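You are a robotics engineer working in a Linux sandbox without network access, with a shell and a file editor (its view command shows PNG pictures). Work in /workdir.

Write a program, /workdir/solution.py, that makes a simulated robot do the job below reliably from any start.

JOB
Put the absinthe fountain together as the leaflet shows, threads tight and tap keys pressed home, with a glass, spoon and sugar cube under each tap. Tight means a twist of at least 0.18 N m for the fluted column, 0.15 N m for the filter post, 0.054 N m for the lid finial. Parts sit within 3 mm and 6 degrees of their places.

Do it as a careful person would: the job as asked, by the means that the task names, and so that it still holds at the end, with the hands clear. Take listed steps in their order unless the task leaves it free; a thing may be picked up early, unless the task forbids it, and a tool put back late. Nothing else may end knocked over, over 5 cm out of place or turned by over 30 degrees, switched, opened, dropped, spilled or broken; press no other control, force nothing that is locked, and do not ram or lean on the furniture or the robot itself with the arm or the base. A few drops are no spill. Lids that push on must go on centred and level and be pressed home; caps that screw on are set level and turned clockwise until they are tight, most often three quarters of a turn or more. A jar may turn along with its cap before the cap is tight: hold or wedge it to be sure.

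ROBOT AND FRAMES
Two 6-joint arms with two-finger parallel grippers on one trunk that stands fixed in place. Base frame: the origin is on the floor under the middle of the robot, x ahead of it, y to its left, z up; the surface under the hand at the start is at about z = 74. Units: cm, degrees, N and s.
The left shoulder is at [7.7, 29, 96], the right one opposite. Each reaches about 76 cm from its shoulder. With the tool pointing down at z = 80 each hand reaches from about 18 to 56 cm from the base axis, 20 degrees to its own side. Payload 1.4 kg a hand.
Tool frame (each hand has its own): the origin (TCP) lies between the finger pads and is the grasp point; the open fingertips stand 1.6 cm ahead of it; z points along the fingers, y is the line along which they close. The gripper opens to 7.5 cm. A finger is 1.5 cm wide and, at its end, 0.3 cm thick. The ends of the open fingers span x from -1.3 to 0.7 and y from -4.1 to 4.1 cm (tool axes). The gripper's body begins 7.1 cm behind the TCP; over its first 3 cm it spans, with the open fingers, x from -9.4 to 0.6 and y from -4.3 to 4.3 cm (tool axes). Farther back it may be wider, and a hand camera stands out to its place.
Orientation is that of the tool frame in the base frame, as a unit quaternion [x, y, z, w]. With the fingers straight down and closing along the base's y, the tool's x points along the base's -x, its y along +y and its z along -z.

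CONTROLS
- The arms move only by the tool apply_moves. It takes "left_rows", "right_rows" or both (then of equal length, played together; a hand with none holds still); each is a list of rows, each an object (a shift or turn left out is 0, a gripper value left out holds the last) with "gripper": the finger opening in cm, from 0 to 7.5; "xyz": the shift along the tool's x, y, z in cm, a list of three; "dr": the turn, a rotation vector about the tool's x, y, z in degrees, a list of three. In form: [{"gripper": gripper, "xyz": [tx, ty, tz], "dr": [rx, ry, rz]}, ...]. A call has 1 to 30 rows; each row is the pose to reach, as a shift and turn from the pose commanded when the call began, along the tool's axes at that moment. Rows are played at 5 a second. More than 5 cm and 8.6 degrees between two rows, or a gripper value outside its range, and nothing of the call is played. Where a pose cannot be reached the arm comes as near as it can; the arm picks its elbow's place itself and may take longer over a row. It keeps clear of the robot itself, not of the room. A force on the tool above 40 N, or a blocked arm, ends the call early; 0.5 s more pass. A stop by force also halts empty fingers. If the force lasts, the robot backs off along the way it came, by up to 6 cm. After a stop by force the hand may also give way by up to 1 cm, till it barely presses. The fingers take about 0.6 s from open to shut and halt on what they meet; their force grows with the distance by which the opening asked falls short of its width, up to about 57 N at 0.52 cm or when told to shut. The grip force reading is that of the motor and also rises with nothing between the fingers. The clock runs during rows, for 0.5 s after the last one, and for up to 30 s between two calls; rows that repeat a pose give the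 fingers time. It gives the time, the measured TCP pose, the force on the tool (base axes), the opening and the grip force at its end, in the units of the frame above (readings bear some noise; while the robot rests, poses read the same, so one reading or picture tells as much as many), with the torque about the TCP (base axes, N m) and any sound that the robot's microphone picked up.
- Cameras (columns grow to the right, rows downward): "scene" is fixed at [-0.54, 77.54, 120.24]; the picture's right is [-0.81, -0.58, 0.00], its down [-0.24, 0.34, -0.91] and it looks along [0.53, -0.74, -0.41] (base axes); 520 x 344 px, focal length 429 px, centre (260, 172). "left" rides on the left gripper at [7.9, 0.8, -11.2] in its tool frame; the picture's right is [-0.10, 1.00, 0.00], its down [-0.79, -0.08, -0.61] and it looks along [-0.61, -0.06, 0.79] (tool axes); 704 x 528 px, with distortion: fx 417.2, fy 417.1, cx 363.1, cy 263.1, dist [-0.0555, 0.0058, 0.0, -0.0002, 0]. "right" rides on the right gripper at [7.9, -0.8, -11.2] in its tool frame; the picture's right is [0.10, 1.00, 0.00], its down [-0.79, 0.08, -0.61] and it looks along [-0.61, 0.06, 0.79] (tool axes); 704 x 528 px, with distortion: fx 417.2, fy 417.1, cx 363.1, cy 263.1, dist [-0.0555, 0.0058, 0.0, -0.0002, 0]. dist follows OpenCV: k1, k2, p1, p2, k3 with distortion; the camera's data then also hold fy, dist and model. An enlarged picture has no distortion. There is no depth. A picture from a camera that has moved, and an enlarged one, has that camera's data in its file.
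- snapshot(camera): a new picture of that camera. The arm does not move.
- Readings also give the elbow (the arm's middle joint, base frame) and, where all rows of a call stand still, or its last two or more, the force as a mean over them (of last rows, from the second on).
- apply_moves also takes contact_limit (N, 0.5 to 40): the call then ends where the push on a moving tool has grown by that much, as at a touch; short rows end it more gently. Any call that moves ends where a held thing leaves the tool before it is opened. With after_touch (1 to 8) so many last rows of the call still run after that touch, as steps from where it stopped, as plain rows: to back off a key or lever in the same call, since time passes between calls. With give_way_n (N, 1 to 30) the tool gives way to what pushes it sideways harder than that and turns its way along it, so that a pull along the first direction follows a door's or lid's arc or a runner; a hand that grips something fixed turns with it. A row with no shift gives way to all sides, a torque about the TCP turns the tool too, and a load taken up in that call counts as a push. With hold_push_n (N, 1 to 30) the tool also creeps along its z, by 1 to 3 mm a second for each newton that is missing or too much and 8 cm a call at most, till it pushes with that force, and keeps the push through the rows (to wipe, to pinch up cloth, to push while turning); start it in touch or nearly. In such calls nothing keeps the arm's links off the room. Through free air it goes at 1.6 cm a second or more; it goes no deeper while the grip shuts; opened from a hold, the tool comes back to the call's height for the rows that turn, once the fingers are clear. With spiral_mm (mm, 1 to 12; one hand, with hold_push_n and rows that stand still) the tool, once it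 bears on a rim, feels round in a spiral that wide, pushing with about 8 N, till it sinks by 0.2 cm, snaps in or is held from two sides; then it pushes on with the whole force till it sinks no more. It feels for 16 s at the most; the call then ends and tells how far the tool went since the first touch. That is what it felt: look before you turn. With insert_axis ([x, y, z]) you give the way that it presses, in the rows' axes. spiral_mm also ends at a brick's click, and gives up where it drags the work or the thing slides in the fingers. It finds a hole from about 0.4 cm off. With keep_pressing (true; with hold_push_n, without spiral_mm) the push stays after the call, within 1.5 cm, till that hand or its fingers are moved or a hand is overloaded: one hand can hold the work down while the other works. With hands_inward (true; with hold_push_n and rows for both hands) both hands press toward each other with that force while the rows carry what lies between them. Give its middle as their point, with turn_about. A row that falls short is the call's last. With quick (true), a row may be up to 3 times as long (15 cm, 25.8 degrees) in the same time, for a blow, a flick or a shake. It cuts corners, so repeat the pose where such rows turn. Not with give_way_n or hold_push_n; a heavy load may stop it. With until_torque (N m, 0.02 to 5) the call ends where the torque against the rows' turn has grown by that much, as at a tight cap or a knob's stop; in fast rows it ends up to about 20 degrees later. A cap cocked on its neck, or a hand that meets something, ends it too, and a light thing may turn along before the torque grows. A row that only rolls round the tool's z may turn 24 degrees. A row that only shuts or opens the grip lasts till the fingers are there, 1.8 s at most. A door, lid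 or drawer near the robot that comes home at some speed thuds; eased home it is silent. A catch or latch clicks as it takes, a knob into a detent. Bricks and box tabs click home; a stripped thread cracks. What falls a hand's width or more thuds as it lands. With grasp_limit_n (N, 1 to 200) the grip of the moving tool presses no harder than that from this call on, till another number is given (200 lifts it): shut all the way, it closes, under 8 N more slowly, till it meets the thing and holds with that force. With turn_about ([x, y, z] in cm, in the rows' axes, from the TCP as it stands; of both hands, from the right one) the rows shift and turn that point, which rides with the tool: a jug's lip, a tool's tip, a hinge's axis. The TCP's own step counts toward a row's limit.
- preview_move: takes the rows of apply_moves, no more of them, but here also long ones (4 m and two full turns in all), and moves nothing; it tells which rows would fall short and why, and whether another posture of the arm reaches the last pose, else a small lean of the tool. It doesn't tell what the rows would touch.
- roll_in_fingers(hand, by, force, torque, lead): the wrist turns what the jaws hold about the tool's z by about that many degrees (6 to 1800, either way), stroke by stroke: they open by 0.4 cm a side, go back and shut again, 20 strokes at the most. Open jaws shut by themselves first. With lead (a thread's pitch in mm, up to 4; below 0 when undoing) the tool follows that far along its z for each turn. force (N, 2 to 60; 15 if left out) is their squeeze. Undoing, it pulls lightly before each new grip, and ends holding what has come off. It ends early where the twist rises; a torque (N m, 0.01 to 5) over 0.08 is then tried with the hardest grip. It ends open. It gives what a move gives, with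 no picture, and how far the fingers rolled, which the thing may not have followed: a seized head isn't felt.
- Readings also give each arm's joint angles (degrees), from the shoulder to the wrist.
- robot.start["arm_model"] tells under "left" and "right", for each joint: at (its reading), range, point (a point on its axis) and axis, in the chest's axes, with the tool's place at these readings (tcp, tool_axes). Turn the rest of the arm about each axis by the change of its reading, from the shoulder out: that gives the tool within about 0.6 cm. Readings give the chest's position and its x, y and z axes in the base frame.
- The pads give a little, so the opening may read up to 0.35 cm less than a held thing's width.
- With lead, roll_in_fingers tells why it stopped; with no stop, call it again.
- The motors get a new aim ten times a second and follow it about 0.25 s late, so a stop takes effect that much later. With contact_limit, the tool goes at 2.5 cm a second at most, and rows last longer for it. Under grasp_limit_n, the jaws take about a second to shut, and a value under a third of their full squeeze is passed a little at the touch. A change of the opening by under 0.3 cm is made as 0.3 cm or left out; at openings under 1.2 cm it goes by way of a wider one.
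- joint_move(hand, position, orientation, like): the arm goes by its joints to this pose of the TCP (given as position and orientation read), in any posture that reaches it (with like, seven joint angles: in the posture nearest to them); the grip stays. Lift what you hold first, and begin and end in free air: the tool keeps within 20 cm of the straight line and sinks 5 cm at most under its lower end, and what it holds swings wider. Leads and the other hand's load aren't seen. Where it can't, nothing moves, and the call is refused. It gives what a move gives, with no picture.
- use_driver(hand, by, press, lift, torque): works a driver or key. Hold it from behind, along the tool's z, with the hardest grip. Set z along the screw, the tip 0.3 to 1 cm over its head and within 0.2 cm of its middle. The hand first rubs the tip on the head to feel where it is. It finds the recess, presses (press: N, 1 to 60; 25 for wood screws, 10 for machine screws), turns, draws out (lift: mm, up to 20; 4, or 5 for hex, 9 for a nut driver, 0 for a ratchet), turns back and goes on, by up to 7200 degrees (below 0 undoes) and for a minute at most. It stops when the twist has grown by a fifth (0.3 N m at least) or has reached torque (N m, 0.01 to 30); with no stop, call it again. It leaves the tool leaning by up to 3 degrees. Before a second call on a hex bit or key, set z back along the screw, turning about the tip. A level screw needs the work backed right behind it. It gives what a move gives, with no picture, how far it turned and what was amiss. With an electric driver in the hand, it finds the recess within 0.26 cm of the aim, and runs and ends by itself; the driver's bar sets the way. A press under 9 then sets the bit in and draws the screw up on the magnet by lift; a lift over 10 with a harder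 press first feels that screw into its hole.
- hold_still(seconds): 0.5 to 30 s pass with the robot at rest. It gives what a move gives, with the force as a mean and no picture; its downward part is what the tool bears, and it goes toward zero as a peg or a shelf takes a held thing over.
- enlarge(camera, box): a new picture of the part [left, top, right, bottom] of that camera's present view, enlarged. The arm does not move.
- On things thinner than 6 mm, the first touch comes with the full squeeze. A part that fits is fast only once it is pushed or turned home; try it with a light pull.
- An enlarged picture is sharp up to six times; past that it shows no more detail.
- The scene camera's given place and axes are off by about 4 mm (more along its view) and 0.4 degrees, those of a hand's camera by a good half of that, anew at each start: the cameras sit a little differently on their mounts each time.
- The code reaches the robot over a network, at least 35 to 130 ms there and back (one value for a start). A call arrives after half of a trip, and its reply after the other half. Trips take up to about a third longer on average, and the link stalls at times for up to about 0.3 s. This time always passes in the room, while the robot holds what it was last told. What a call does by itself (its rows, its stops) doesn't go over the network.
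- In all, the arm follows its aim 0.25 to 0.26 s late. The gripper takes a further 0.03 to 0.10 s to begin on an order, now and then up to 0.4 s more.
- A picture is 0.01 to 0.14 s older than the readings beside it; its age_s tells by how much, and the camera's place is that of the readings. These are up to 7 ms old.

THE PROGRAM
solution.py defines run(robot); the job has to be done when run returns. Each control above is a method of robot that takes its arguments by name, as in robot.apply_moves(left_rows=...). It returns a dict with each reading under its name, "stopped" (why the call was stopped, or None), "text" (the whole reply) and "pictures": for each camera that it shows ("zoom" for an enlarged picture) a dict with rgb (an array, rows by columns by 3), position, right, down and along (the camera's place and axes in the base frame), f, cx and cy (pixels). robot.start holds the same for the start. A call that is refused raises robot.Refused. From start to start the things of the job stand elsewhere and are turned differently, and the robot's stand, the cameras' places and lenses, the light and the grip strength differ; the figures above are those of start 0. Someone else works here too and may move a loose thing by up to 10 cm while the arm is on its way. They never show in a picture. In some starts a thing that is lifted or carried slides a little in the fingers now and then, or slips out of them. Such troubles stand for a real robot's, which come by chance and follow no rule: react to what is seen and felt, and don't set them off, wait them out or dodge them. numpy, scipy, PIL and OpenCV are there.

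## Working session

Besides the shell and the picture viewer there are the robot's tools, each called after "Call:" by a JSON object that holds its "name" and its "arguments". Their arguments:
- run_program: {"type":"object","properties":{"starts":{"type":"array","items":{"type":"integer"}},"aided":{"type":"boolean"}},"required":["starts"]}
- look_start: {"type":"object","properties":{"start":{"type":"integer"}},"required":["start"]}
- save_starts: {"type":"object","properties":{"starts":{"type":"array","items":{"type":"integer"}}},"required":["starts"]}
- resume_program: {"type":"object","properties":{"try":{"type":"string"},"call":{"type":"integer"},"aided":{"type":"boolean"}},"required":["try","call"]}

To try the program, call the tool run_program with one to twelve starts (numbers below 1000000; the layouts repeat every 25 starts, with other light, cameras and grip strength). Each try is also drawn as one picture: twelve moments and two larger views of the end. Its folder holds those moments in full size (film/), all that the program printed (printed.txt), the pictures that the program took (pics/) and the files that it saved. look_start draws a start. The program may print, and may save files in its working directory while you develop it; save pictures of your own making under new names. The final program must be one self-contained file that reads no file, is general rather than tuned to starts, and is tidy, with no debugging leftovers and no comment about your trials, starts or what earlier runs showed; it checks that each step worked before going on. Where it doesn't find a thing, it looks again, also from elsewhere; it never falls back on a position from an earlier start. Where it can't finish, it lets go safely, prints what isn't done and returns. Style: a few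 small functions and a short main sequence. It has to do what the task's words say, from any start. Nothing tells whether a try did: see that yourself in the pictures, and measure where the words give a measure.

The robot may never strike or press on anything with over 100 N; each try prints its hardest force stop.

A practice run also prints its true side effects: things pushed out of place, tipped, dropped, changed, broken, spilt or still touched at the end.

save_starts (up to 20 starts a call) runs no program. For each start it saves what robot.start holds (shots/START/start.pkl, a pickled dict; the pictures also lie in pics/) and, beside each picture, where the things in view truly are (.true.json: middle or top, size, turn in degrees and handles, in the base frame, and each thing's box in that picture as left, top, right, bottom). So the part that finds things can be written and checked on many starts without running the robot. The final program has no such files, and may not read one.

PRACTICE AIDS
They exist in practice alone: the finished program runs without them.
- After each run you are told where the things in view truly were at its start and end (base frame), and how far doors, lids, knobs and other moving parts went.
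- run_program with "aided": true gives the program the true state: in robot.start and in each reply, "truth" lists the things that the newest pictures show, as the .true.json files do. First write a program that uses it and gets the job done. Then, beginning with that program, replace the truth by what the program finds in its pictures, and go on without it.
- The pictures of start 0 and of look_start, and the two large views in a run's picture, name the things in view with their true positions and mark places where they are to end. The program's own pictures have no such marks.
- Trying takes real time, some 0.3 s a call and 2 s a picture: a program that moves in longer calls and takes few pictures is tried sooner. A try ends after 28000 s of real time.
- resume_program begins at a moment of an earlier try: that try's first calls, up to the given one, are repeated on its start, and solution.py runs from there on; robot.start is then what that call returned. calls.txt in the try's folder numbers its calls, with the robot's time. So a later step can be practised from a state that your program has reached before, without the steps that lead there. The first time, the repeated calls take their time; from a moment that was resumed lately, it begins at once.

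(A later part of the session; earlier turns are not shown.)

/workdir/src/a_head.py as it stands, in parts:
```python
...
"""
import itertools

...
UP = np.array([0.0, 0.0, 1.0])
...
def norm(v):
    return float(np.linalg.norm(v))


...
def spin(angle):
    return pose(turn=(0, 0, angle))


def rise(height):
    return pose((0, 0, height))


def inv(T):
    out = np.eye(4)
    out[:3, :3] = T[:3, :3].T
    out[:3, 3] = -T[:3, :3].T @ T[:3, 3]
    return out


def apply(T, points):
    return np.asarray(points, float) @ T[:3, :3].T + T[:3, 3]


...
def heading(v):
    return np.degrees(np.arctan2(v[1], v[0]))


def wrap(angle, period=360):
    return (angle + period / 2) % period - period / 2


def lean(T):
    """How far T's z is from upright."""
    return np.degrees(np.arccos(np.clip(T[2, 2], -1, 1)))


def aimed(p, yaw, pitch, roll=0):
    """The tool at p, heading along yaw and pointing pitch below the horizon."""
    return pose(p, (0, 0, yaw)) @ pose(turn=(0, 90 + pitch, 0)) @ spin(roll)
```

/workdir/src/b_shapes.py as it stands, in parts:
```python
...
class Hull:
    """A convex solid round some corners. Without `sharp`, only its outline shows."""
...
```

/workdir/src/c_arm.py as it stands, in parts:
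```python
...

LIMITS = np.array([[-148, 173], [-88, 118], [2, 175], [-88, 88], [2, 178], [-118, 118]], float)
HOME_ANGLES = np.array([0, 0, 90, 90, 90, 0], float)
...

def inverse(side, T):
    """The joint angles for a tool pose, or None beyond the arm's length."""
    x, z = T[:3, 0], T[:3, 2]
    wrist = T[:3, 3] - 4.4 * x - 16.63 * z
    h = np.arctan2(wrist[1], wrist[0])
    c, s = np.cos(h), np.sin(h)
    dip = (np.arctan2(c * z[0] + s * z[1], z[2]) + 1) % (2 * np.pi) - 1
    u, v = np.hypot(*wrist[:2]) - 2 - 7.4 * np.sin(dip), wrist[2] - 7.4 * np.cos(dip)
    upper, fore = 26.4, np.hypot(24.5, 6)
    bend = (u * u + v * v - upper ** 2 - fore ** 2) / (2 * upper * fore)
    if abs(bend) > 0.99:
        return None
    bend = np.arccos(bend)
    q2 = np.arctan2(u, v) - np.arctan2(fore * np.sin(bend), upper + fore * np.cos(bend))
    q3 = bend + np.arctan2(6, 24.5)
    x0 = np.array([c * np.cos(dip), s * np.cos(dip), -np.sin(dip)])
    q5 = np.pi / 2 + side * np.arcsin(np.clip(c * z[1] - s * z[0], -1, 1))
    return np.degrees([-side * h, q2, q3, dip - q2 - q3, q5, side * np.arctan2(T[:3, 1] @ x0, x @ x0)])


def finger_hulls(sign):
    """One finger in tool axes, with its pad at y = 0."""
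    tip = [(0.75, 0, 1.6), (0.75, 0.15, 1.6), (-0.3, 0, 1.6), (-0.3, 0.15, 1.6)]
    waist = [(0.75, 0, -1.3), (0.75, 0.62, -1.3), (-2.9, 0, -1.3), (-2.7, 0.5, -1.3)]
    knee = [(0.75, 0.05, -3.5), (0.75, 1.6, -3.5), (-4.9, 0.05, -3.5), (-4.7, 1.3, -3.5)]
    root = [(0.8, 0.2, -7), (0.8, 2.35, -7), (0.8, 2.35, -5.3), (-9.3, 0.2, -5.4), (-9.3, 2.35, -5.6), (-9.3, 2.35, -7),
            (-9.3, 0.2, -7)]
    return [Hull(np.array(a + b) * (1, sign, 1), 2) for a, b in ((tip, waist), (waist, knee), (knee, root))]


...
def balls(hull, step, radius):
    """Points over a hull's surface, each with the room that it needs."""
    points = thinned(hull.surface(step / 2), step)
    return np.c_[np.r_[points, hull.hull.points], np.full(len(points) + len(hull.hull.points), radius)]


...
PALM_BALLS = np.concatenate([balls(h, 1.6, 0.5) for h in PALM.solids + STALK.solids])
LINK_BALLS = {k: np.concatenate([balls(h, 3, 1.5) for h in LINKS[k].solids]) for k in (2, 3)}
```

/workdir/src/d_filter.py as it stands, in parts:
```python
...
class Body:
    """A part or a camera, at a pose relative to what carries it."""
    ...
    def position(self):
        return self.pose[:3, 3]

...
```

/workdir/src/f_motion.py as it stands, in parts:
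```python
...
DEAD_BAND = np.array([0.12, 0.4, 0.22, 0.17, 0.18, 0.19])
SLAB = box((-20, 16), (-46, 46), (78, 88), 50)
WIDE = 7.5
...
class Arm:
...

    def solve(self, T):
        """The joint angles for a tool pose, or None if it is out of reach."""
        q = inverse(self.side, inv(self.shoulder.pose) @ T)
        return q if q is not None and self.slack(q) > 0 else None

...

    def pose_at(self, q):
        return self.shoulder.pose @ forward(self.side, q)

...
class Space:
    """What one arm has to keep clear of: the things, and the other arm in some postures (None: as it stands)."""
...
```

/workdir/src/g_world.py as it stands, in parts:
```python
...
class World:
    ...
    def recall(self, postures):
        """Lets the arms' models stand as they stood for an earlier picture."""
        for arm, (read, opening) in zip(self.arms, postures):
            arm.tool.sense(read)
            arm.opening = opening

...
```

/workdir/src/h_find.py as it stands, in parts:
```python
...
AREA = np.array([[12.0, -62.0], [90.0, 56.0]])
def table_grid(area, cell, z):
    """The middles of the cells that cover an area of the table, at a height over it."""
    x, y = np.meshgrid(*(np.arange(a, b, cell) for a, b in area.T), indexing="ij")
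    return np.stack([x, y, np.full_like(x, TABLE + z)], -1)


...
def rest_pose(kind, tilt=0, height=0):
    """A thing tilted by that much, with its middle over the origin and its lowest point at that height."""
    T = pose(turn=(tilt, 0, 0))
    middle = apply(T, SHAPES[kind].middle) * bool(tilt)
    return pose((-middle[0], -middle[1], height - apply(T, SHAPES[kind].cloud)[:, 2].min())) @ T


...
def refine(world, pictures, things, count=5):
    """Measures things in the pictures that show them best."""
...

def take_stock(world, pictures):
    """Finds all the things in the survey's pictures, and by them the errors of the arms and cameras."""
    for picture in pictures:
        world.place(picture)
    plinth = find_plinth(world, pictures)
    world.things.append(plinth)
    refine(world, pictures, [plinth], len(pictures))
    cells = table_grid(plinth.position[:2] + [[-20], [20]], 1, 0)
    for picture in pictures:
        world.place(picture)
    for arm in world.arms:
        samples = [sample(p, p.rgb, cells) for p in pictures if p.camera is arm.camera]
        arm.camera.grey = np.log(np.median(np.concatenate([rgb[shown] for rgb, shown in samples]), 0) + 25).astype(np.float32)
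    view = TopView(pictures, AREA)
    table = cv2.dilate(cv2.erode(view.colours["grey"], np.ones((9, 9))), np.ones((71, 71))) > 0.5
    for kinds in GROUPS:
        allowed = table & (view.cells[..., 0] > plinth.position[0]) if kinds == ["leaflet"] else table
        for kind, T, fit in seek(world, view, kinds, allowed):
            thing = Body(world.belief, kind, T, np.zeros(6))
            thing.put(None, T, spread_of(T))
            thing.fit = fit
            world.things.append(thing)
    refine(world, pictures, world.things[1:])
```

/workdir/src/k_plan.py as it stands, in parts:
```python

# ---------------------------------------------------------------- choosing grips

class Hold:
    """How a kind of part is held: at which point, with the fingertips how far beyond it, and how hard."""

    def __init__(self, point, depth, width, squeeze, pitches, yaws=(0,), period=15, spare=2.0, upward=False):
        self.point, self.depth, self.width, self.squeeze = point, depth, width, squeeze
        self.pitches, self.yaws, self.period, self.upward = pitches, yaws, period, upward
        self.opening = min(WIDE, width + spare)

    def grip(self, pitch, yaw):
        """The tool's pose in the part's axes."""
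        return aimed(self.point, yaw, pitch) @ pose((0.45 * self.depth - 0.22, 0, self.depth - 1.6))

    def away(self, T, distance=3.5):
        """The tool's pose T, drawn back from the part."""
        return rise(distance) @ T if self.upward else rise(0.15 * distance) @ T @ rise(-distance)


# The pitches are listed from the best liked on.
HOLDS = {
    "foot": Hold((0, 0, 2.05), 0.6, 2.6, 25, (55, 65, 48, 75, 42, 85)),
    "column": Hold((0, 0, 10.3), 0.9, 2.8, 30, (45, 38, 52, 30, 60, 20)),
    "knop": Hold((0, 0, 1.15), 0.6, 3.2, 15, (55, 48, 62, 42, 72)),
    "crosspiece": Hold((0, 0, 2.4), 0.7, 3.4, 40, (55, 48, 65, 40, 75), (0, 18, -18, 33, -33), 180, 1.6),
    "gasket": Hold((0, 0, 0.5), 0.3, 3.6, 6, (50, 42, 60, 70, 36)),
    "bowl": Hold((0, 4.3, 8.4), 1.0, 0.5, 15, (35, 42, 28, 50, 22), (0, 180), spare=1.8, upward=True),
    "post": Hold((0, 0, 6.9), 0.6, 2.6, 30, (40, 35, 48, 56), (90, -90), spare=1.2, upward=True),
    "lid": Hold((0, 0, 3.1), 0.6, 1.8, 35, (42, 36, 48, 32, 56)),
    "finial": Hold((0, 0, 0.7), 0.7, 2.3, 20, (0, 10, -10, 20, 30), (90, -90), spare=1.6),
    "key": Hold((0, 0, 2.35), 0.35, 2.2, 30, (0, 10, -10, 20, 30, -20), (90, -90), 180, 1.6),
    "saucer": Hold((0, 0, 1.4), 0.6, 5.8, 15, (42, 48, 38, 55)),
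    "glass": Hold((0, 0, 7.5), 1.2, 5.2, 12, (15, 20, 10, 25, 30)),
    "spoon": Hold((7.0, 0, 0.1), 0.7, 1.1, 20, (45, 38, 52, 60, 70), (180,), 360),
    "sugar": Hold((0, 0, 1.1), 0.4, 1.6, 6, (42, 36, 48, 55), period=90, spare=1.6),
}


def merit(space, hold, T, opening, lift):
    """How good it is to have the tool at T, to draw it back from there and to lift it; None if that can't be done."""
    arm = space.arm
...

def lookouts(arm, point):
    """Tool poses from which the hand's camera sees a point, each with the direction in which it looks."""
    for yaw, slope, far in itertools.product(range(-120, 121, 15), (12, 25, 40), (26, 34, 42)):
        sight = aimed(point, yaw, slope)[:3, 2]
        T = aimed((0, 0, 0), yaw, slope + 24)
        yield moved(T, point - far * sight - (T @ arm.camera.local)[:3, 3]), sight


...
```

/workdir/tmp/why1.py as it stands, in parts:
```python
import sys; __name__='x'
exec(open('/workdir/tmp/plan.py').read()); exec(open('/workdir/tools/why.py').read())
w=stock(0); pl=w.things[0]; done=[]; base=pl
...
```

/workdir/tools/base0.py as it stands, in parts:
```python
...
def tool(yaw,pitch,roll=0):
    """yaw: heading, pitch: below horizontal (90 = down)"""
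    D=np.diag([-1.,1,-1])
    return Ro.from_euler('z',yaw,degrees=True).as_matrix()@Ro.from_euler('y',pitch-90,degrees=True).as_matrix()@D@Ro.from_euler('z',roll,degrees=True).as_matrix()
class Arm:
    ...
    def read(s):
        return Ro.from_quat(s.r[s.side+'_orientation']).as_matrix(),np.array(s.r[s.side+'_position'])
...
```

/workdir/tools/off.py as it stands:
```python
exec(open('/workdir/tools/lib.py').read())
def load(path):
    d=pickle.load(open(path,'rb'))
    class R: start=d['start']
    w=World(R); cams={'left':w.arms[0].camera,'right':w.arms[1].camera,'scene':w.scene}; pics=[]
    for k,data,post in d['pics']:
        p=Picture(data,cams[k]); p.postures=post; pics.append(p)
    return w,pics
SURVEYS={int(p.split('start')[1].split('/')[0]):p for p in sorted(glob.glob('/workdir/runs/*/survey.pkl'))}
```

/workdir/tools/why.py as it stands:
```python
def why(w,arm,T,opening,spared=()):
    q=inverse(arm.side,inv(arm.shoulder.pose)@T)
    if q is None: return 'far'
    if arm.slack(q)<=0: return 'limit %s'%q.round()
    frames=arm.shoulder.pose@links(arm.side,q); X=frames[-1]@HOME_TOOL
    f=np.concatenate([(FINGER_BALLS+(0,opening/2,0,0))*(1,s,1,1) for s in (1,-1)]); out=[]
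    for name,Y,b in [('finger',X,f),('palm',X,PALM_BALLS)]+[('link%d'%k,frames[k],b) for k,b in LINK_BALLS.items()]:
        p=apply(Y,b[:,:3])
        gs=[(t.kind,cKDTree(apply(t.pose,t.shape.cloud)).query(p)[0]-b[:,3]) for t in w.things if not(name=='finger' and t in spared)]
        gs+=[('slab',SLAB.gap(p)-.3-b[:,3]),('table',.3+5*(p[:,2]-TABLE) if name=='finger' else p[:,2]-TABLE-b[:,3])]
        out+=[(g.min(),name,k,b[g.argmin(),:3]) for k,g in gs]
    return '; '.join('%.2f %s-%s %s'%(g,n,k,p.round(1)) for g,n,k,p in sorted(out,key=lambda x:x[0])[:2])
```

View /workdir/tmp/a.png

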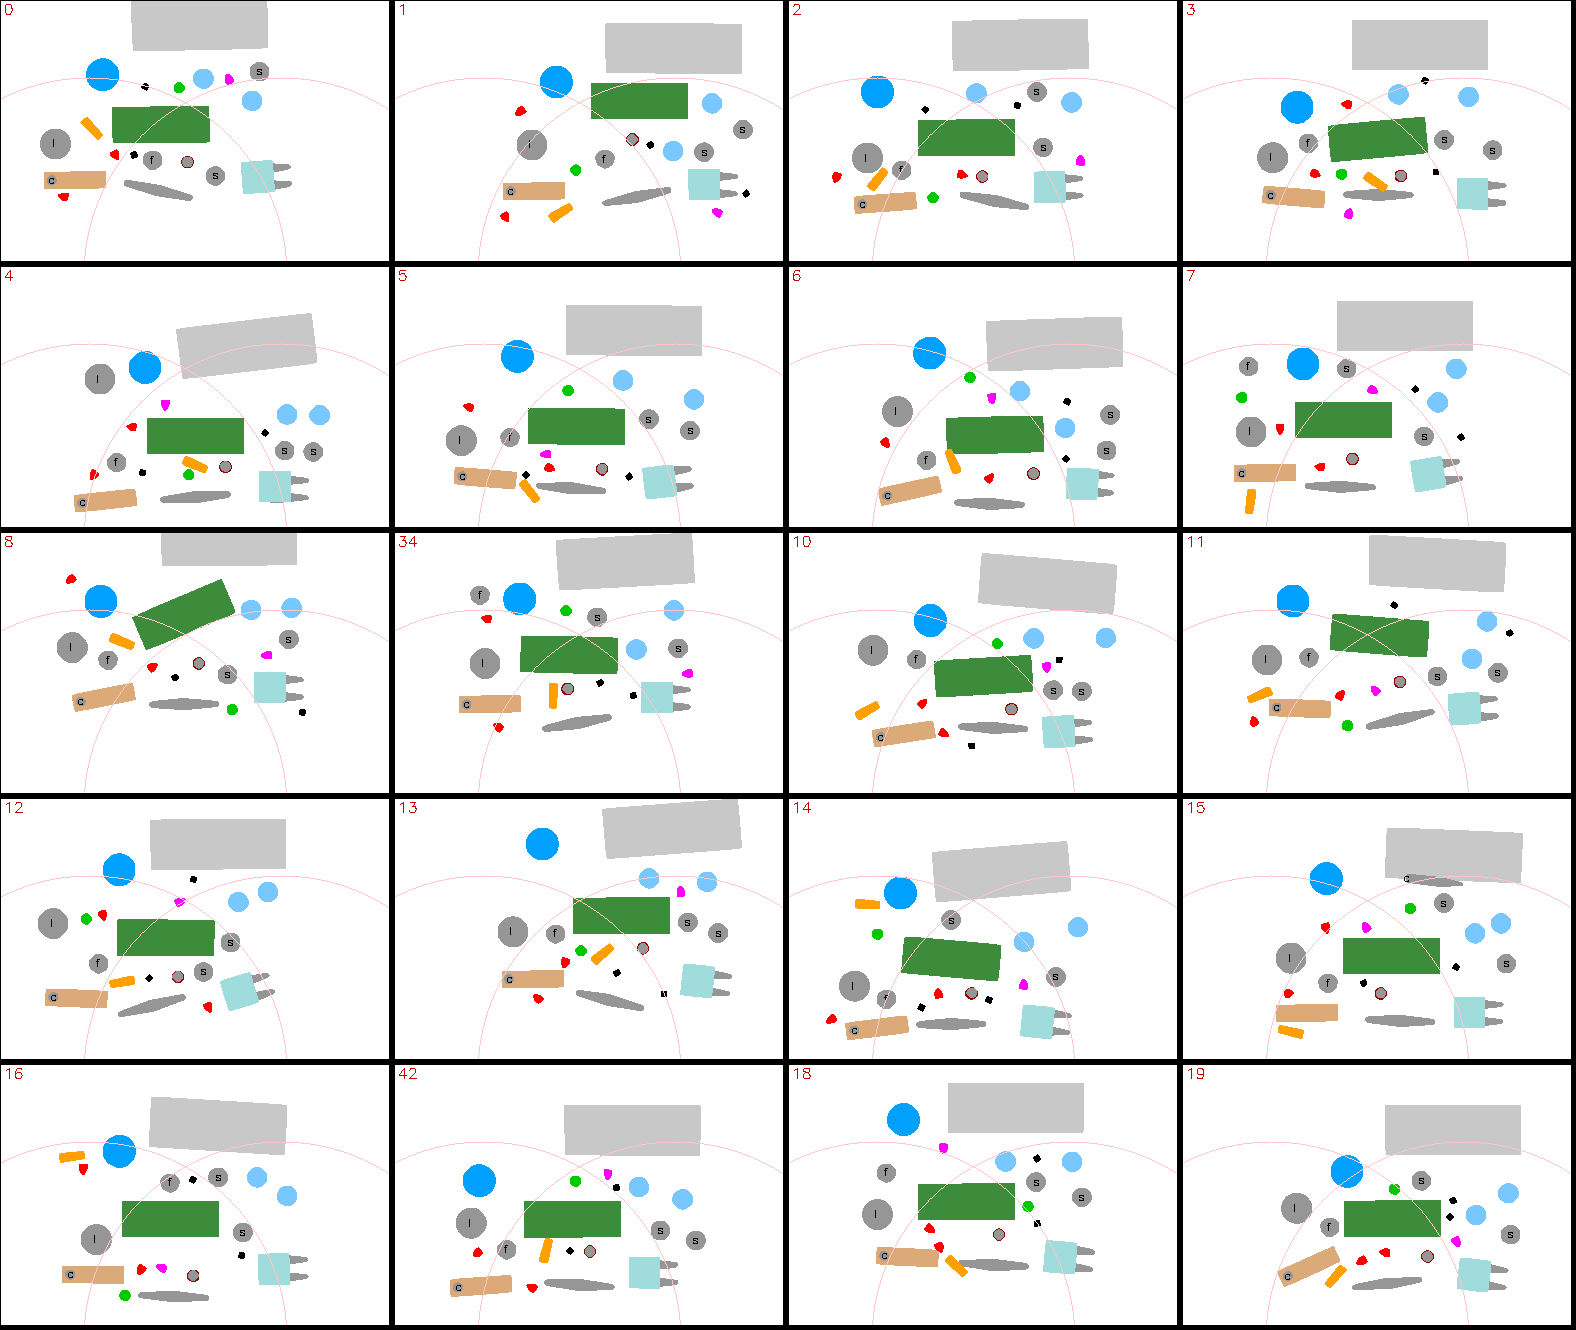

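```bash
cd /workdir; export OMP_NUM_THREADS=1 OPENBLAS_NUM_THREADS=1; cp -r src /tmp/src_c3; python3 - <<'E'
s=open('src/k_plan.py').read()
tail=s[s.index('def lookouts'):]
head='''

# ---------------------------------------------------------------- choosing grips

class Hold:
    """One way to hold a part: at which point, with the fingertips how far beyond it, and how hard.

    The tool leaves it backward or `upward`. The part may be set down leaning by up to `tip`.
    """

    def __init__(self, angles, cost, point, depth, width, squeeze, spare=2.0, upward=False, tip=0, fitting=True):
        self.pose = aimed(point, *angles) @ pose((0.45 * depth - 0.22, 0, depth - 1.6))
        self.cost, self.width, self.squeeze, self.opening = cost, width, squeeze, min(WIDE, width + spare)
        self.upward, self.tip, self.fitting = upward, tip, fitting

    def away(self, T, distance=3.5):
        """The tool's pose T, drawn back from the part."""
        return rise(distance) @ T if self.upward else rise(0.15 * distance) @ T @ rise(-distance)


def holds(pitches, *details, yaws=(0,), rolls=(0,), cost=0.0, **more):
    """Holds that differ only in their angles; the first pitch and yaw are liked best."""
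    return [Hold((yaw, pitch, roll), cost + abs(pitch - pitches[0]) / 50 + abs(wrap(yaw - yaws[0], 180)) / 80, *details, **more)
            for pitch in pitches for yaw in yaws for roll in rolls]


def end_holds(point, width):
    """Holds of a short lying part by its two ends."""
    return holds([0], point, 0.5, width, 10, yaws=(90, 70, 110, 55, 125, 45, 135), rolls=(90, -90), cost=1, fitting=False)


HOLDS = {
    "foot": holds((55, 65, 48, 75, 42, 37, 85), (0, 0, 2.05), 0.6, 2.6, 25),
    "column": holds((45, 38, 52, 30, 60, 20, 10, 0), (0, 0, 10.3), 0.9, 2.8, 30),
    "knop": holds((55, 48, 62, 43, 39, 72, 82), (0, 0, 1.15), 0.6, 3.2, 15),
    "crosspiece": holds((55, 48, 65, 41, 35, 75, 88), (0, 0, 2.4), 0.7, 3.4, 40, 1.6, yaws=(0, 18, -18, 33, -33)),
    "gasket": holds((50, 43, 60, 70, 37, 82), (0, 0, 0.5), 0.3, 3.6, 6),
    "bowl": holds((35, 42, 28, 50, 22, 16), (0, 4.3, 8.4), 1.0, 0.5, 25, 1.8, True, yaws=(0, 180)),
    "post": holds((48, 56, 42, 37, 66), (0, 0, 7), 0.5, 2.6, 30, 1.2, True)
    + holds((22, 26, 18, 0, -20, -40), (0, 0, 6.7), 0.6, 2.6, 30, fitting=False)
    + holds((0, 20, 40), (0, 0, 6.7), 0.6, 2.6, 30, rolls=[180], fitting=False),
    "lid": holds((42, 36, 48, 32, 56, 68), (0, 0, 3.1), 0.6, 1.8, 35, tip=6),
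    "finial": holds((5, 14, -5, -14, -22), (0, 0, 0.7), 0.6, 2.3, 20, 1.6)
    + holds((-35, -50, -58), (0, 0, 0.8), 0.5, 2.3, 15, fitting=False)
    + holds((-10, 8, 25, 38), (0, 0, 0.7), 0.5, 2.3, 15, rolls=[180], fitting=False) + end_holds((0, 0, 1.5), 3.0),
    "key": holds((0, 9, -10, -20, 16), (0, 0, 2.35), 0.35, 2.2, 30, 1.6, yaws=[90])
    + holds((-35, -50, -60), (0, -0.1, 2.3), 0.3, 2.2, 20, yaws=[90], fitting=False)
    + holds((-13, 5, 22, 35), (0, -0.1, 2.2), 0.3, 2.2, 20, yaws=[90], rolls=[180], fitting=False) + end_holds((0, 0, 1.5), 3.0),
    "saucer": holds((39, 36, 42, 45, 55, 70), (0, 0, 1.6), 0.6, 5.8, 15, tip=4),
    "glass": holds((20, 25, 15, 30, 40), (0, 0, 7.5), 1.2, 5.2, 12),
    "spoon": holds((50, 44, 56, 39, 62, 70), (8.2, 0, 0.1), 0.7, 1.2, 20, yaws=[180]),
    "sugar": holds((39, 36, 42, 48, 58, 72), (-0.2, 0, 1.3), 0.35, 1.6, 6, 1.6, tip=10),
}
# The turns about their axes that leave things the same; those of round ones are tried in steps.
PERIODS = {"crosspiece": 180, "key": 180, "sugar": 90, "spoon": 360}
# The tilts at which parts may be put down on the table.
RESTS = {"post": (0, 91), "column": (0, 90), "finial": (100,), "key": (103,), "spoon": ()}
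Move = collections.namedtuple("Move", "merit arm hold grip place pose")


class Place:
    """A pose for a part in the axes of a base (None: the table); entry is the height at which the two first meet."""

    def __init__(self, base, seat, entry=0.0):
        self.base, self.seat, self.entry = base, seat, entry

    @property
    def pose(self):
        return self.seat if self.base is None else self.base.pose @ self.seat


def merit(space, hold, T, opening, lift):
    """How good it is to have the tool at T, to draw it back from there and to lift it; None if that can't be done."""
    arm, room, slack = space.arm, 1.5, 23
    for X, width in ((T, opening), (hold.away(T), opening), (rise(lift) @ T, hold.width)):
        q = arm.solve(X)
        room = -1 if q is None else min(room, space.room(q, [width]))
        if room < 0.25:
            return None
        slack = min(slack, arm.slack(q))
    return np.log(room / 1.5) + 0.7 * np.log((2 + slack) / 25) - 0.004 * abs(q[4] - 90)


def leaning(shape, hold, angle):
    """A held part, leaning forward by that angle and with its lowest point as low as before."""
    T = pose(turn=hold.pose[:3, 1] * angle)
    return rise(-apply(T, shape.cloud)[:, 2].min()) @ T if angle else T


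def ways(spaces, thing, T, choices, lift=2.5, last=False):
    """For each (arm, hold) that can have a thing at about T: the merit, and the thing's pose in T's axes."""
    out = {}
    for arm, hold in choices:
        tips = hold.tip * np.array([0, -0.5, -1]) if last and hold.tip else [0]
        poses = [(tip, spin(turn) @ leaning(thing.shape, hold, tip)) for tip in tips
                 for turn in range(0, 360, PERIODS.get(thing.kind, 15))]
        rated = [(merit(spaces[arm], hold, T @ X @ hold.pose, hold.width + 1 if last else hold.opening, lift), tip, X)
                 for tip, X in poses]
        rated = [(value - hold.cost / 2 - abs(tip) / (2 * hold.tip + 1), X) for value, tip, X in rated if value is not None]
        if rated:
            out[arm, hold] = max(rated, key=lambda x: x[0])
    return out


def free_places(world, thing):
    """Places among the things on the table where a thing can be put down for a while."""
    others = np.concatenate([apply(t.pose, t.shape.cloud)[:, :2] for t in world.things if t is not thing])
    tree, spots = cKDTree(others), table_grid(AREA, 2, 0).reshape(-1, 3)
    spots = spots[world.top.gap(spots) < 0]
    reach = np.min([abs(np.linalg.norm((spots - arm.origin[:3, 3])[:, :2], axis=1) - 40) for arm in world.arms], 0)
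    worth = np.minimum(tree.query(spots[:, :2])[0], 7) - 0.15 * reach - 0.05 * abs(spots[:, 1])
    for _ in range(14):
        spot = spots[np.argmax(worth)]
        worth[np.linalg.norm(spots - spot, axis=1) < 7] = -99
        for tilt in RESTS.get(thing.kind, [0]):
            for yaw in range(0, 360 if tilt else PERIODS.get(thing.kind, 1), 30):
                T = pose(spot, (0, 0, yaw)) @ rest_pose(thing.kind, tilt)
                if tree.query(apply(T, thing.shape.cloud[::5])[:, :2])[0].min() > 2:
                    yield Place(None, T)


def plan_move(world, thing, goal, stops=()):
    """The first move on the best way to a goal, which may lead over some stops or free places."""
    spaces = {arm: Space(arm, touching=[thing], postures=()) for arm in world.arms}
    near = {arm: Space(arm, touching=[thing, goal.base], postures=()) for arm in world.arms}
    choices = list(itertools.product(world.arms, HOLDS[thing.kind]))
    start = ways(spaces, thing, thing.pose, choices)
    end = ways(near, thing, goal.pose, [c for c in choices if c[1].fitting], goal.entry + 0.5, True)
    onward, moves = {key: (value, goal, X) for key, (value, X) in end.items()}, []
    stops = list(stops) or list(free_places(world, thing))
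    for count in range(3):
        moves += [Move(start[key][0] + value, *key, start[key][1] @ key[1].pose, place, X @ inv(start[key][1]))
                  for key, (value, place, X) in onward.items() if key in start]
        if count == 2 or any(move.merit > -2.5 - 4 * count for move in moves):
            return max(moves, key=lambda move: move.merit, default=None)
        later, onward = onward, {}
        for stop in stops:
            values = [value + later[key][0] - 1.5 for key, (value, _) in ways(spaces, thing, stop.pose, later).items()]
            for key, (value, X) in ways(spaces, thing, stop.pose, choices if values else []).items():
                if key not in onward or value + max(values) > onward[key][0]:
                    onward[key] = value + max(values), stop, X


'''
open('src/k_plan.py','w').write(head+tail)
s=open('src/a_head.py').read(); open('src/a_head.py','w').write(s.replace('import itertools','import collections\nimport itertools'))
s=open('src/f_motion.py').read(); open('src/f_motion.py','w').write(s.replace('box((-20, 16), (-46, 46), (78, 88), 50)','box((-20, 15.5), (-45, 45), (76, 87.5), 50)'))
s=open('src/c_arm.py').read(); open('src/c_arm.py','w').write(s.replace('balls(h, 3, 1.5)','balls(h, 2.2, 0.8)'))
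s=open('src/h_find.py').read(); open('src/h_find.py','w').write(s.replace('''    refine(world, pictures, world.things[1:])''','''    refine(world, pictures, world.things[1:])
    world.top = table_top(world.things)''').replace('''def take_stock(''','''def table_top(things):
    """The part of the table that the things stand on."""
    spots = np.concatenate([apply(t.pose, t.shape.cloud[::9]) * (1, 1, 0) for t in things])
    return Hull(np.r_[spots, spots + 200 * UP], 50)


def take_stock('''))
E
cat > tmp/plan.py <<'E'
exec(open('/workdir/tools/off.py').read())
import sys
def stock(s):
    w,pics=load(SURVEYS[s]); w.recall(pics[0].postures)
    for k,T in pickle.load(open(f'tmp/det{s}.pkl','rb')): w.things.append(Body(w.belief,k,T,np.zeros(6)))
    pl=w.things[0]
    if pl.pose[1,0]<0: pl.local=pl.local@spin(180)
    w.top=table_top(w.things)
    return w
GO=[('foot',0,1.6,3.4),('column',0,3.8,1.2),('knop',0,14.4,7),('crosspiece',0,16,5.4),('gasket',0,19,2.4),('bowl',0,19.5,1.9),('post',0,19.9,1.5),('lid',0,27.9,.6),('finial',0,31.3,1),
('key',10,17.7,1.3),('key',-10,17.7,1.3),('saucer',10,1.3,.3),('saucer',-10,1.3,.3),('glass',10,1.6,1.1),('glass',-10,1.6,1.1),('spoon',10,12.1,0),('spoon',-10,12.1,0),('sugar',10,12.3,0),('sugar',-10,12.3,0)]
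def go(s,upto=None):
    w=stock(s); pl=w.things[0]; done=[]; base=pl; t=time.time(); out=''
    for i,(k,x,z,lift) in enumerate(GO):
        th=[t for t in w.things if t.kind==k and t not in done]; th=max(th,key=lambda t:t.position[1]*np.sign(x))
        goal=pl.pose@pose((x,0,z))@spin(90*(k=='spoon'))
        if k=='post': base=done[1]
        if x: base=min([t for t in done if t.kind=={'key':'crosspiece','glass':'saucer','spoon':'glass','sugar':'spoon'}.get(k)] or [pl],key=lambda t:norm(t.position-goal[:3,3]))
        place=Place(base,inv(base.pose)@goal,lift); out+=' '+k[:4]+':'
        if i==upto: return w,th,place
        stops=[Place(None,pl.pose@pose((-10,0,z))@spin(90))] if k=='spoon' and x>0 else []
        for n in range(4):
            t1=time.time(); p=plan_move(w,th,place,stops)
            if p is None: out+='NONE'; break
            out+='%s%.0f'%(p.arm.name[0],np.degrees(np.arcsin(-p.hold.pose[2,2])))+('/%.1f'%p.merit if p.place is place and p.merit<-2 else '' if p.place is place else '(%.0f,%.0fs)>'%(p.merit,time.time()-t1))
            if p.place is place: break
            th.local=p.place.pose
        th.local=goal; done.append(th); base=th
    print(s,'%.0fs'%(time.time()-t),out,flush=True)
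if __name__=='__main__':
  for s in map(int,sys.argv[1:]): go(s)
E
timeout 550 python3 tmp/plan.py 0 & timeout 550 python3 tmp/plan.py 5; wait
```

```text
5 23s  foot:r55 colu:r30 knop:l62 cros:l55 gask:l50 bowl:l35 post:l22(-4,6s)>l56 lid:l42 fini:r-14 key:NONE key:l-0/-3.1 sauc:r39 sauc:r39 glas:r25 glas:r25 spoo:r70/-2.7 spoo:NONE suga:l72(-6,1s)>l42/-2.2 suga:r72(-5,1s)>r42/-2.2
0 161s  foot:l55 colu:l45 knop:NONE cros:l55 gask:l50 bowl:l35 post:l-0(-5,26s)>l26(-3,4s)>l48 lid:l42 fini:NONE key:l-0/-2.5 key:NONE sauc:l39 sauc:NONE glas:r20 glas:r25 spoo:r62(-3,0s)>l50 spoo:r62 suga:NONE suga:NONE
```

```bash
cd /workdir; export OMP_NUM_THREADS=1 OPENBLAS_NUM_THREADS=1; python3 - <<'E'
import re
s=open('src/c_arm.py').read()
a=s.index('def inverse('); b=s.index('def finger_hulls')
s=s[:a]+'''def inverse(side, T):
    """The joint angles for tool poses; not numbers beyond the arm's length."""
    x, y, z, p = np.moveaxis(T[..., :3, :], (-1, -2), (0, 1))
    wrist = p - 4.4 * x - 16.63 * z
    h = np.arctan2(wrist[1], wrist[0])
    c, s = np.cos(h), np.sin(h)
    dip = (np.arctan2(c * z[0] + s * z[1], z[2]) + 1) % (2 * np.pi) - 1
    u, v = np.hypot(*wrist[:2]) - 2 - 7.4 * np.sin(dip), wrist[2] - 7.4 * np.cos(dip)
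    upper, fore = 26.4, np.hypot(24.5, 6)
    bend = (u * u + v * v - upper ** 2 - fore ** 2) / (2 * upper * fore)
    bend = np.arccos(np.where(abs(bend) < 1, bend, np.nan))
    q2 = np.arctan2(u, v) - np.arctan2(fore * np.sin(bend), upper + fore * np.cos(bend))
    q3 = bend + np.arctan2(6, 24.5)
    x0 = np.array([c * np.cos(dip), s * np.cos(dip), -np.sin(dip)])
    q5 = np.pi / 2 + side * np.arcsin(np.clip(c * z[1] - s * z[0], -1, 1))
    return np.degrees(np.stack([-side * h, q2, q3, dip - q2 - q3, q5, side * np.arctan2((y * x0).sum(0), (x * x0).sum(0))], -1))


'''+s[b:]
open('src/c_arm.py','w').write(s)
s=open('src/f_motion.py').read()
a=s.index('    def solve('); b=s.index('    def pose_at')
s=s[:a]+'''    def postures(self, poses):
        return inverse(self.side, inv(self.shoulder.pose) @ poses)

    def solve(self, T):
        """The joint angles for a tool pose, or None if it is out of reach."""
        q = self.postures(T)
        return q if self.slack(q) > 0 else None

    def slack(self, q):
        """How many degrees are left to the nearest joint limit or singular posture."""
        q = q - self.tool.offsets
        return np.nan_to_num(np.minimum(q - LIMITS[:, 0], LIMITS[:, 1] - q).min(-1), nan=-99)

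'''+s[b:]
open('src/f_motion.py','w').write(s)
s=open('src/c_arm.py').read()
s=s.replace('LIMITS = np.array([[-148, 173], [-88, 118], [2, 175], [-88, 88], [2, 178], [-118, 118]], float)','LIMITS = np.array([[-146, 171], [-86, 116], [24, 173], [-86, 86], [18, 162], [-116, 116]], float)')
open('src/c_arm.py','w').write(s)

s=open('src/k_plan.py').read()
a=s.index('class Hold'); b=s.index('def free_places')
s=s[:a]+'''class Hold:
    """One way to hold a part: a tool pose in its axes, with the fingertips `depth` beyond that pose's origin.

    It serves for `use`: "fit" (up to the part's place), "move" (about the table) or "grab" (the same, but it
    may shift the part). The tool leaves it backward or `upward`. It may set the part down leaning by up to `tip`.
    """

    def __init__(self, T, cost, depth, width, squeeze, spare=2.0, upward=False, tip=0, use="fit"):
        self.pose = T @ pose((0.45 * depth - 0.22, 0, depth - 1.6))
        self.cost, self.width, self.squeeze, self.opening = cost, width, squeeze, min(WIDE, width + spare)
        self.upward, self.tip, self.use = upward, tip, use

    def away(self, T, distance=3.5):
        """The tool's pose T, drawn back from the part."""
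        return rise(distance) @ T if self.upward else rise(0.15 * distance) @ T @ rise(-distance)


PITCHES = (-60, -52, -44, -35, -25, -18, -10, 0, 8, 14, 18, 22, 26, 30, 33, 36, 38, 40, 42, 44, 46, 48, 51, 55, 60, 66, 74, 84)


def holds(point, pitches, *details, yaws=(0,), roll=0, **more):
    """Holds of a part at one point; pitches gives the least, the best and the greatest."""
    low, best, high = pitches
    return [Hold(aimed(point, yaw, pitch, roll), abs(pitch - best) / 50 + abs(wrap(yaw - yaws[0], 180)) / 80, *details, **more)
            for pitch in PITCHES if low <= pitch <= high for yaw in yaws]


def grabs(kind, tilt, point, period):
    """Holds of a small part from any side, as it lies on the table."""
    rest = rest_pose(kind, tilt)
    return [Hold(inv(rest) @ aimed(apply(rest, point) * (1, 1, 0) + UP, yaw, pitch), 3 - pitch / 50, 0.5, 2.4, 8, use="grab")
            for pitch in PITCHES[15:25] for yaw in range(0, period, 15)]


HOLDS = {
    "foot": holds((0, 0, 2.05), (33, 55, 84), 0.6, 2.6, 25),
    "column": holds((0, 0, 10.3), (0, 44, 60), 0.9, 2.8, 30),
    "knop": holds((0, 0, 1.15), (36, 55, 84), 0.6, 3.2, 15),
    "crosspiece": holds((0, 0, 2.4), (33, 55, 84), 0.7, 3.4, 40, 1.6, yaws=(0, 18, -18, 33, -33)),
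    "gasket": holds((0, 0, 0.5), (36, 51, 84), 0.3, 3.6, 6),
    "bowl": holds((0, 4.3, 8.4), (14, 36, 51), 1.0, 0.5, 25, 1.8, True, yaws=(0, 180)),
    "post": holds((0, 0, 7), (33, 48, 66), 0.5, 2.6, 30, 1.2, True)
    + holds((0, 0, 6.7), (-60, 22, 26), 0.6, 2.6, 30, use="move")
    + holds((0, 0, 6.7), (0, 0, 51), 0.6, 2.6, 30, roll=180, use="move"),
    "lid": holds((0, 0, 3.1), (30, 42, 74), 0.6, 1.8, 35, tip=6),
    "finial": holds((0, 0, 0.7), (-25, 0, 18), 0.6, 2.3, 20, 1.6) + grabs("finial", 100, (0, 0, 0.9), 360),
    "key": holds((0, 0, 2.35), (-25, 0, 18), 0.35, 2.2, 30, 1.6, yaws=[90]) + grabs("key", 103, (0, 0, 1.9), 360),
    "saucer": holds((0, 0, 1.6), (33, 40, 74), 0.6, 5.8, 15, 1.4, tip=4),
    "glass": holds((0, 0, 7.5), (14, 22, 40), 1.2, 5.2, 12),
    "spoon": holds((8.2, 0, 0.1), (36, 51, 74), 0.7, 1.2, 20, yaws=[180]),
    "sugar": holds((-0.2, 0, 1.3), (33, 38, 74), 0.35, 1.6, 6, 1.6, tip=10) + grabs("sugar", 0, (0, 0, 0), 90),
}
# The turns about their axes that leave things the same; the others are round.
PERIODS = {"crosspiece": 180, "key": 180, "sugar": 90, "spoon": 360}
# The tilts at which parts may be put down on the table, if not just upright.
RESTS = {"post": (0, 91), "column": (0, 90), "finial": (100,), "key": (103,), "spoon": ()}
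Move = collections.namedtuple("Move", "merit arm hold grip place pose")


class Place:
    """A pose for a part in the axes of a base (None: the table); entry is the height at which the two first meet."""

    def __init__(self, base, seat, entry=0.0):
        self.base, self.seat, self.entry = base, seat, entry

    @property
    def pose(self):
        return self.seat if self.base is None else self.base.pose @ self.seat


def best_pose(space, hold, poses, costs, opening, lift):
    """At which of some tool poses it is best to be, to draw back and to lift, as (merit, index); None if at none."""
    q = space.arm.postures(np.array([poses, hold.away(poses), rise(lift) @ poses]))
    slack, best = space.arm.slack(q).min(0), None
    bounds = 0.7 * np.log((2 + np.clip(slack, 0, 23)) / 25) - 0.004 * abs(q[0, :, 4] - 90) - costs
    for i in sorted(np.flatnonzero(slack > 1), key=lambda i: -bounds[i]):
        room = 1.2
        for posture, width in zip(q[:, i], (opening, opening, hold.width)):
            if room > 0.2 and (best is None or bounds[i] + np.log(room / 1.2) > best[0]):
                room = min(room, space.room(posture, [width]))
        if room > 0.2 and (best is None or bounds[i] + np.log(room / 1.2) > best[0]):
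            best = bounds[i] + np.log(room / 1.2), i
    return best


def leaning(shape, hold, angle):
    """A held part, leaning by that angle with the tool and with its lowest point as low as before."""
    T = pose(turn=hold.pose[:3, 1] * angle)
    return rise(-apply(T, shape.cloud)[:, 2].min()) @ T if angle else T


def ways(spaces, thing, T, choices, lift=2.5, last=False):
    """For each (arm, hold) that can have a thing at about T: the merit, and the thing's pose in T's axes."""
    out, spins = {}, np.array([spin(turn) for turn in range(0, 360, PERIODS.get(thing.kind, 8))])
    for arm, hold in choices:
        turns = spins[:1] if hold.use == "grab" and lean(T) > 30 else spins
        tips = [0, -0.5, -1] if last and hold.tip else [0]
        poses = np.concatenate([turns @ leaning(thing.shape, hold, tip * hold.tip) for tip in tips])
        best = best_pose(spaces[arm], hold, T @ poses @ hold.pose, (hold.cost - np.repeat(tips, len(turns))) / 2,
                         hold.width + 0.9 if last else hold.opening, lift)
        if best:
            out[arm, hold] = best[0], poses[best[1]]
    return out


'''+s[b:]
s=s.replace('c[1].fitting','c[1].use == "fit"')
a=s.index('    stops = list(stops) or'); b=s.index('def lookouts')
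s=s[:a]+'''    stops = list(stops) or list(free_places(world, thing))
    for count in range(3):
        moves += [Move(start[key][0] + value, *key, start[key][1] @ key[1].pose, place, X @ inv(start[key][1]))
                  for key, (value, place, X) in onward.items() if key in start]
        if count == 2 or not start or any(move.merit > -3 - 5 * count for move in moves):
            return max(moves, key=lambda move: move.merit, default=None)
        later = dict(sorted(onward.items(), key=lambda x: -x[1][0])[:24])
        worth = {stop: max((value + later[key][0] - 1.5 for key, (value, _) in ways(spaces, thing, stop.pose, later).items()),
                           default=-99) for stop in stops}
        wanted, onward = set(sorted(start, key=lambda key: -start[key][0])[:24]), {}
        wanted |= {key for key in choices if key[1].use != "grab" and count == 0}
        for stop in [stop for stop in sorted(stops, key=worth.get, reverse=True)[:30] if worth[stop] > -99]:
            for key, (value, X) in ways(spaces, thing, stop.pose, wanted).items():
                if key not in onward or value + worth[stop] > onward[key][0]:
                    onward[key] = value + worth[stop], stop, X


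'''+s[b:]
open('src/k_plan.py','w').write(s)
s=open('tools/why.py').read().replace("if q is None: return 'far'","if np.isnan(q).any(): return 'far'"); open('tools/why.py','w').write(s)
s=open('tmp/plan.py').read().replace("out+='%s%.0f'%(p.arm.name[0],np.degrees(np.arcsin(-p.hold.pose[2,2])))","out+='%s%s'%(p.arm.name[0],'G' if p.hold.use=='grab' else '%.0f'%np.degrees(np.arcsin(-p.hold.pose[2,2])))"); open('tmp/plan.py','w').write(s)
E
grep -n "rest_pose" src/*.py | head -3; timeout 550 python3 tmp/plan.py 0 & timeout 550 python3 tmp/plan.py 5; wait
```

```text
src/h_find.py:70:def rest_pose(kind, tilt=0, height=0):
src/h_find.py:198:        rest = rest_pose(kind, tilt, height)
src/k_plan.py:34:    rest = rest_pose(kind, tilt)
5 23s  foot:l55 colu:l44 knop:l66 cros:l55 gask:l51 bowl:l36 post:l22(-3,10s)>l60 lid:l42 fini:r-10 key:NONE key:l-0/-2.9 sauc:l40 sauc:r40 glas:r22 glas:r22 spoo:r74/-3.1 spoo:NONE suga:rG(-5,3s)>l40 suga:r74(-4,3s)>r40
0 29s  foot:r55 colu:l44 knop:NONE cros:l51 gask:l51 bowl:l36 post:l-0(-4,11s)>l22(-2,4s)>l51 lid:l42 fini:NONE key:l-0/-2.3 key:lG(-4,2s)>l-0 sauc:l40 sauc:NONE glas:r22 glas:r22 spoo:r60(-3,0s)>l51 spoo:r60 suga:rG(-7,2s)>l40 suga:lG(-10,4s)>r40
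```

```bash
cd /workdir; export OMP_NUM_THREADS=1 OPENBLAS_NUM_THREADS=1; cat > tmp/why1.py <<'E'
exec(open('/workdir/tmp/plan.py').read().split("if __name__")[0]); exec(open('/workdir/tools/why.py').read())
def explain(w,th,T,base=None,last=False):
    res=[]
    for arm in w.arms:
        sp=Space(arm,touching=[th,base],postures=())
        for hold in HOLDS[th.kind]:
            if last and hold.use!='fit': continue
            for turn in range(0,360,PERIODS.get(th.kind,8)):
                X=T@spin(turn)@hold.pose; q=arm.postures(X); sl=arm.slack(q)
                if sl>1: res.append((sp.room(q,[hold.width+.9 if last else hold.opening]),sl,arm,X,hold))
                elif sl>-30: res.append((-9+sl/10,sl,arm,X,hold))
                if hold.use=='grab' and lean(T)>30: break
    for r,sl,arm,X,hold in sorted(res,key=lambda x:-x[0])[:3]:
        print('   ',arm.name,hold.use,'pitch %.0f head %.0f slack %.0f room %.2f'%(np.degrees(np.arcsin(-X[2,2])),heading(X[:,2]),sl,r),why(w,arm,X,hold.width+.9 if last else hold.opening,[th,base]))
for a in sys.argv[1:]:
    s,i=map(int,a.split(':')); pm=plan_move; plan_move=lambda *a:None; w,th,place=go(s,i); plan_move=pm
    print(a,th.kind,th.position); print('  start'); explain(w,th,th.pose); print('  end'); explain(w,th,place.pose,place.base,True)
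E
python3 tmp/why1.py 0:2 0:8 0:12 5:9 5:16
```

```text
0:2 knop [64.56  1.96 73.94]
  start
    left fit pitch 44 head -64 slack 2 room 0.48 0.48 palm-plinth [ 10.4  -2.  -11.9]; 0.73 link2-column [26.1 -3.3 29.7]
    right fit pitch 44 head 8 slack 11 room 0.07 0.07 finger-glass [-7.4 -4.6 -4.9]; 0.47 palm-plinth [ 10.4   2.  -11.9]
    left fit pitch 44 head 8 slack 13 room -0.01 -0.01 link2-column [27.1  4.1 30.8]; 0.07 finger-glass [-7.4 -4.6 -4.9]
  end
    right fit pitch 36 head 19 slack 52 room 3.23 3.12 palm-column [-3.9 -0.3 -6.2]; 9.75 finger-plinth [0.8 2.1 1.6]
    left fit pitch 36 head 19 slack 31 room 3.23 3.12 palm-column [-3.9 -0.3 -6.2]; 9.75 finger-plinth [0.8 2.1 1.6]
    left fit pitch 36 head 11 slack 37 room 3.21 3.11 palm-column [-3.9 -0.3 -6.2]; 9.75 finger-plinth [0.8 2.1 1.6]
0:8 finial [ 66.13 -14.04  74.8 ]
  start
    right grab pitch 57 head 10 slack 5 room -1.31 -1.31 finger-table [0.8 2.4 1.6]; -0.26 palm-glass [ 1.  -3.6 -8.8]
    right grab pitch 52 head -4 slack 21 room -1.45 -1.45 finger-table [ 0.8 -2.4  1.6]; 0.04 palm-glass [-1.8 -4.3 -9.1]
    right grab pitch 52 head 10 slack 25 room -1.45 -1.45 finger-table [0.8 2.4 1.6]; -0.27 palm-glass [ 1.  -4.3 -7.3]
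  end
    left fit pitch 18 head 27 slack 10 room 3.56 3.51 finger-bowl [ 0.8  2.2 -1.3]; 3.74 finger-post [0.8 1.6 1.6]
    right fit pitch 18 head 27 slack 57 room 3.56 3.51 finger-bowl [ 0.8  2.2 -1.3]; 3.74 finger-post [0.8 1.6 1.6]
    right fit pitch 18 head 91 slack 12 room 3.56 3.51 finger-bowl [ 0.8 -2.2 -1.3]; 3.73 finger-post [0.8 1.6 1.6]
0:12 saucer [ 69.62 -23.1   73.94]
  start
    right fit pitch 44 head 48 slack 10 room -0.17 -0.17 finger-glass [-0.5  5.7 -7. ]; 0.51 palm-glass [-3.9  4.3 -8.5]
    right fit pitch 48 head 40 slack 12 room -0.20 -0.20 finger-glass [ 0.8  5.9 -5.3]; -0.19 palm-glass [-1.8  4.3 -9.4]
    right fit pitch 42 head 48 slack 16 room -0.21 -0.21 finger-glass [-1.2  5.9 -5.4]; 0.43 palm-glass [-3.9  4.3 -8.5]
  end
    left fit pitch 36 head -21 slack 59 room 0.83 0.83 palm-crosspiece [-9.4  0.3 -7.2]; 1.53 palm-table [ 10.4  -2.  -11.9]
    left fit pitch 36 head -13 slack 51 room 0.80 0.80 palm-crosspiece [-9.4  0.3 -7.2]; 1.53 palm-table [ 10.4  -2.  -11.9]
    left fit pitch 36 head -5 slack 44 room 0.78 0.78 palm-crosspiece [-9.4  0.3 -7.2]; 1.53 palm-table [ 10.4  -2.  -11.9]
5:9 key [48.39 36.24 74.46]
  start
    left grab pitch 64 head 57 slack 51 room -1.02 -1.02 finger-table [0.8 2.4 1.6]; 6.11 palm-table [ 1.   4.3 -6.2]
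    left grab pitch 64 head 74 slack 46 room -1.13 -1.13 finger-table [ 0.8 -2.4  1.6]; 6.06 palm-table [ 1.  -4.3 -6.2]
    left grab pitch 59 head 57 slack 46 room -1.21 -1.21 finger-table [0.8 2.4 1.6]; 5.14 palm-table [  8.7   2.  -10.2]
  end
    right fit pitch -0 head -1 slack 5 room 3.20 3.20 finger-bowl [-3.2 -2.9 -3.5]; 3.92 finger-lid [-7.8 -3.6 -4.9]
    left fit pitch -0 head -1 slack 6 room 3.20 3.20 finger-bowl [-3.2 -2.9 -3.5]; 3.92 finger-lid [-7.8 -3.6 -4.9]
    left fit pitch 8 head -1 slack 21 room 2.93 2.93 finger-bowl [-3.2 -2.9 -3.5]; 3.13 finger-lid [-7.8 -3.6 -4.9]
5:16 spoon [ 22.13 -25.63  75.57]
  start
    right fit pitch 74 head 96 slack 4 room 1.66 1.66 palm-slab [-9.4  4.3 -6.2]; 2.11 finger-slab [-9.3  4.  -5.6]
    right fit pitch 66 head 96 slack -5 room -9.51 limit [ -22.   10.  151.   31.   69. -121.]
    right fit pitch 60 head 96 slack -11 room -10.14 limit [ -27.   15.  147.   35.   65. -127.]
  end
    right fit pitch 55 head -1 slack 45 room 1.95 1.95 palm-bowl [-9.4  4.3 -6.2]; 2.37 palm-slab [ 10.4   1.3 -11.9]
    left fit pitch 55 head -1 slack 42 room 1.95 1.95 palm-bowl [-9.4  4.3 -6.2]; 2.37 palm-slab [ 10.4  -2.  -11.9]
    left fit pitch 60 head -1 slack 40 room 1.43 1.43 palm-bowl [-9.4  4.3 -6.2]; 2.31 finger-bowl [-9.3  3.4 -5.6]
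```

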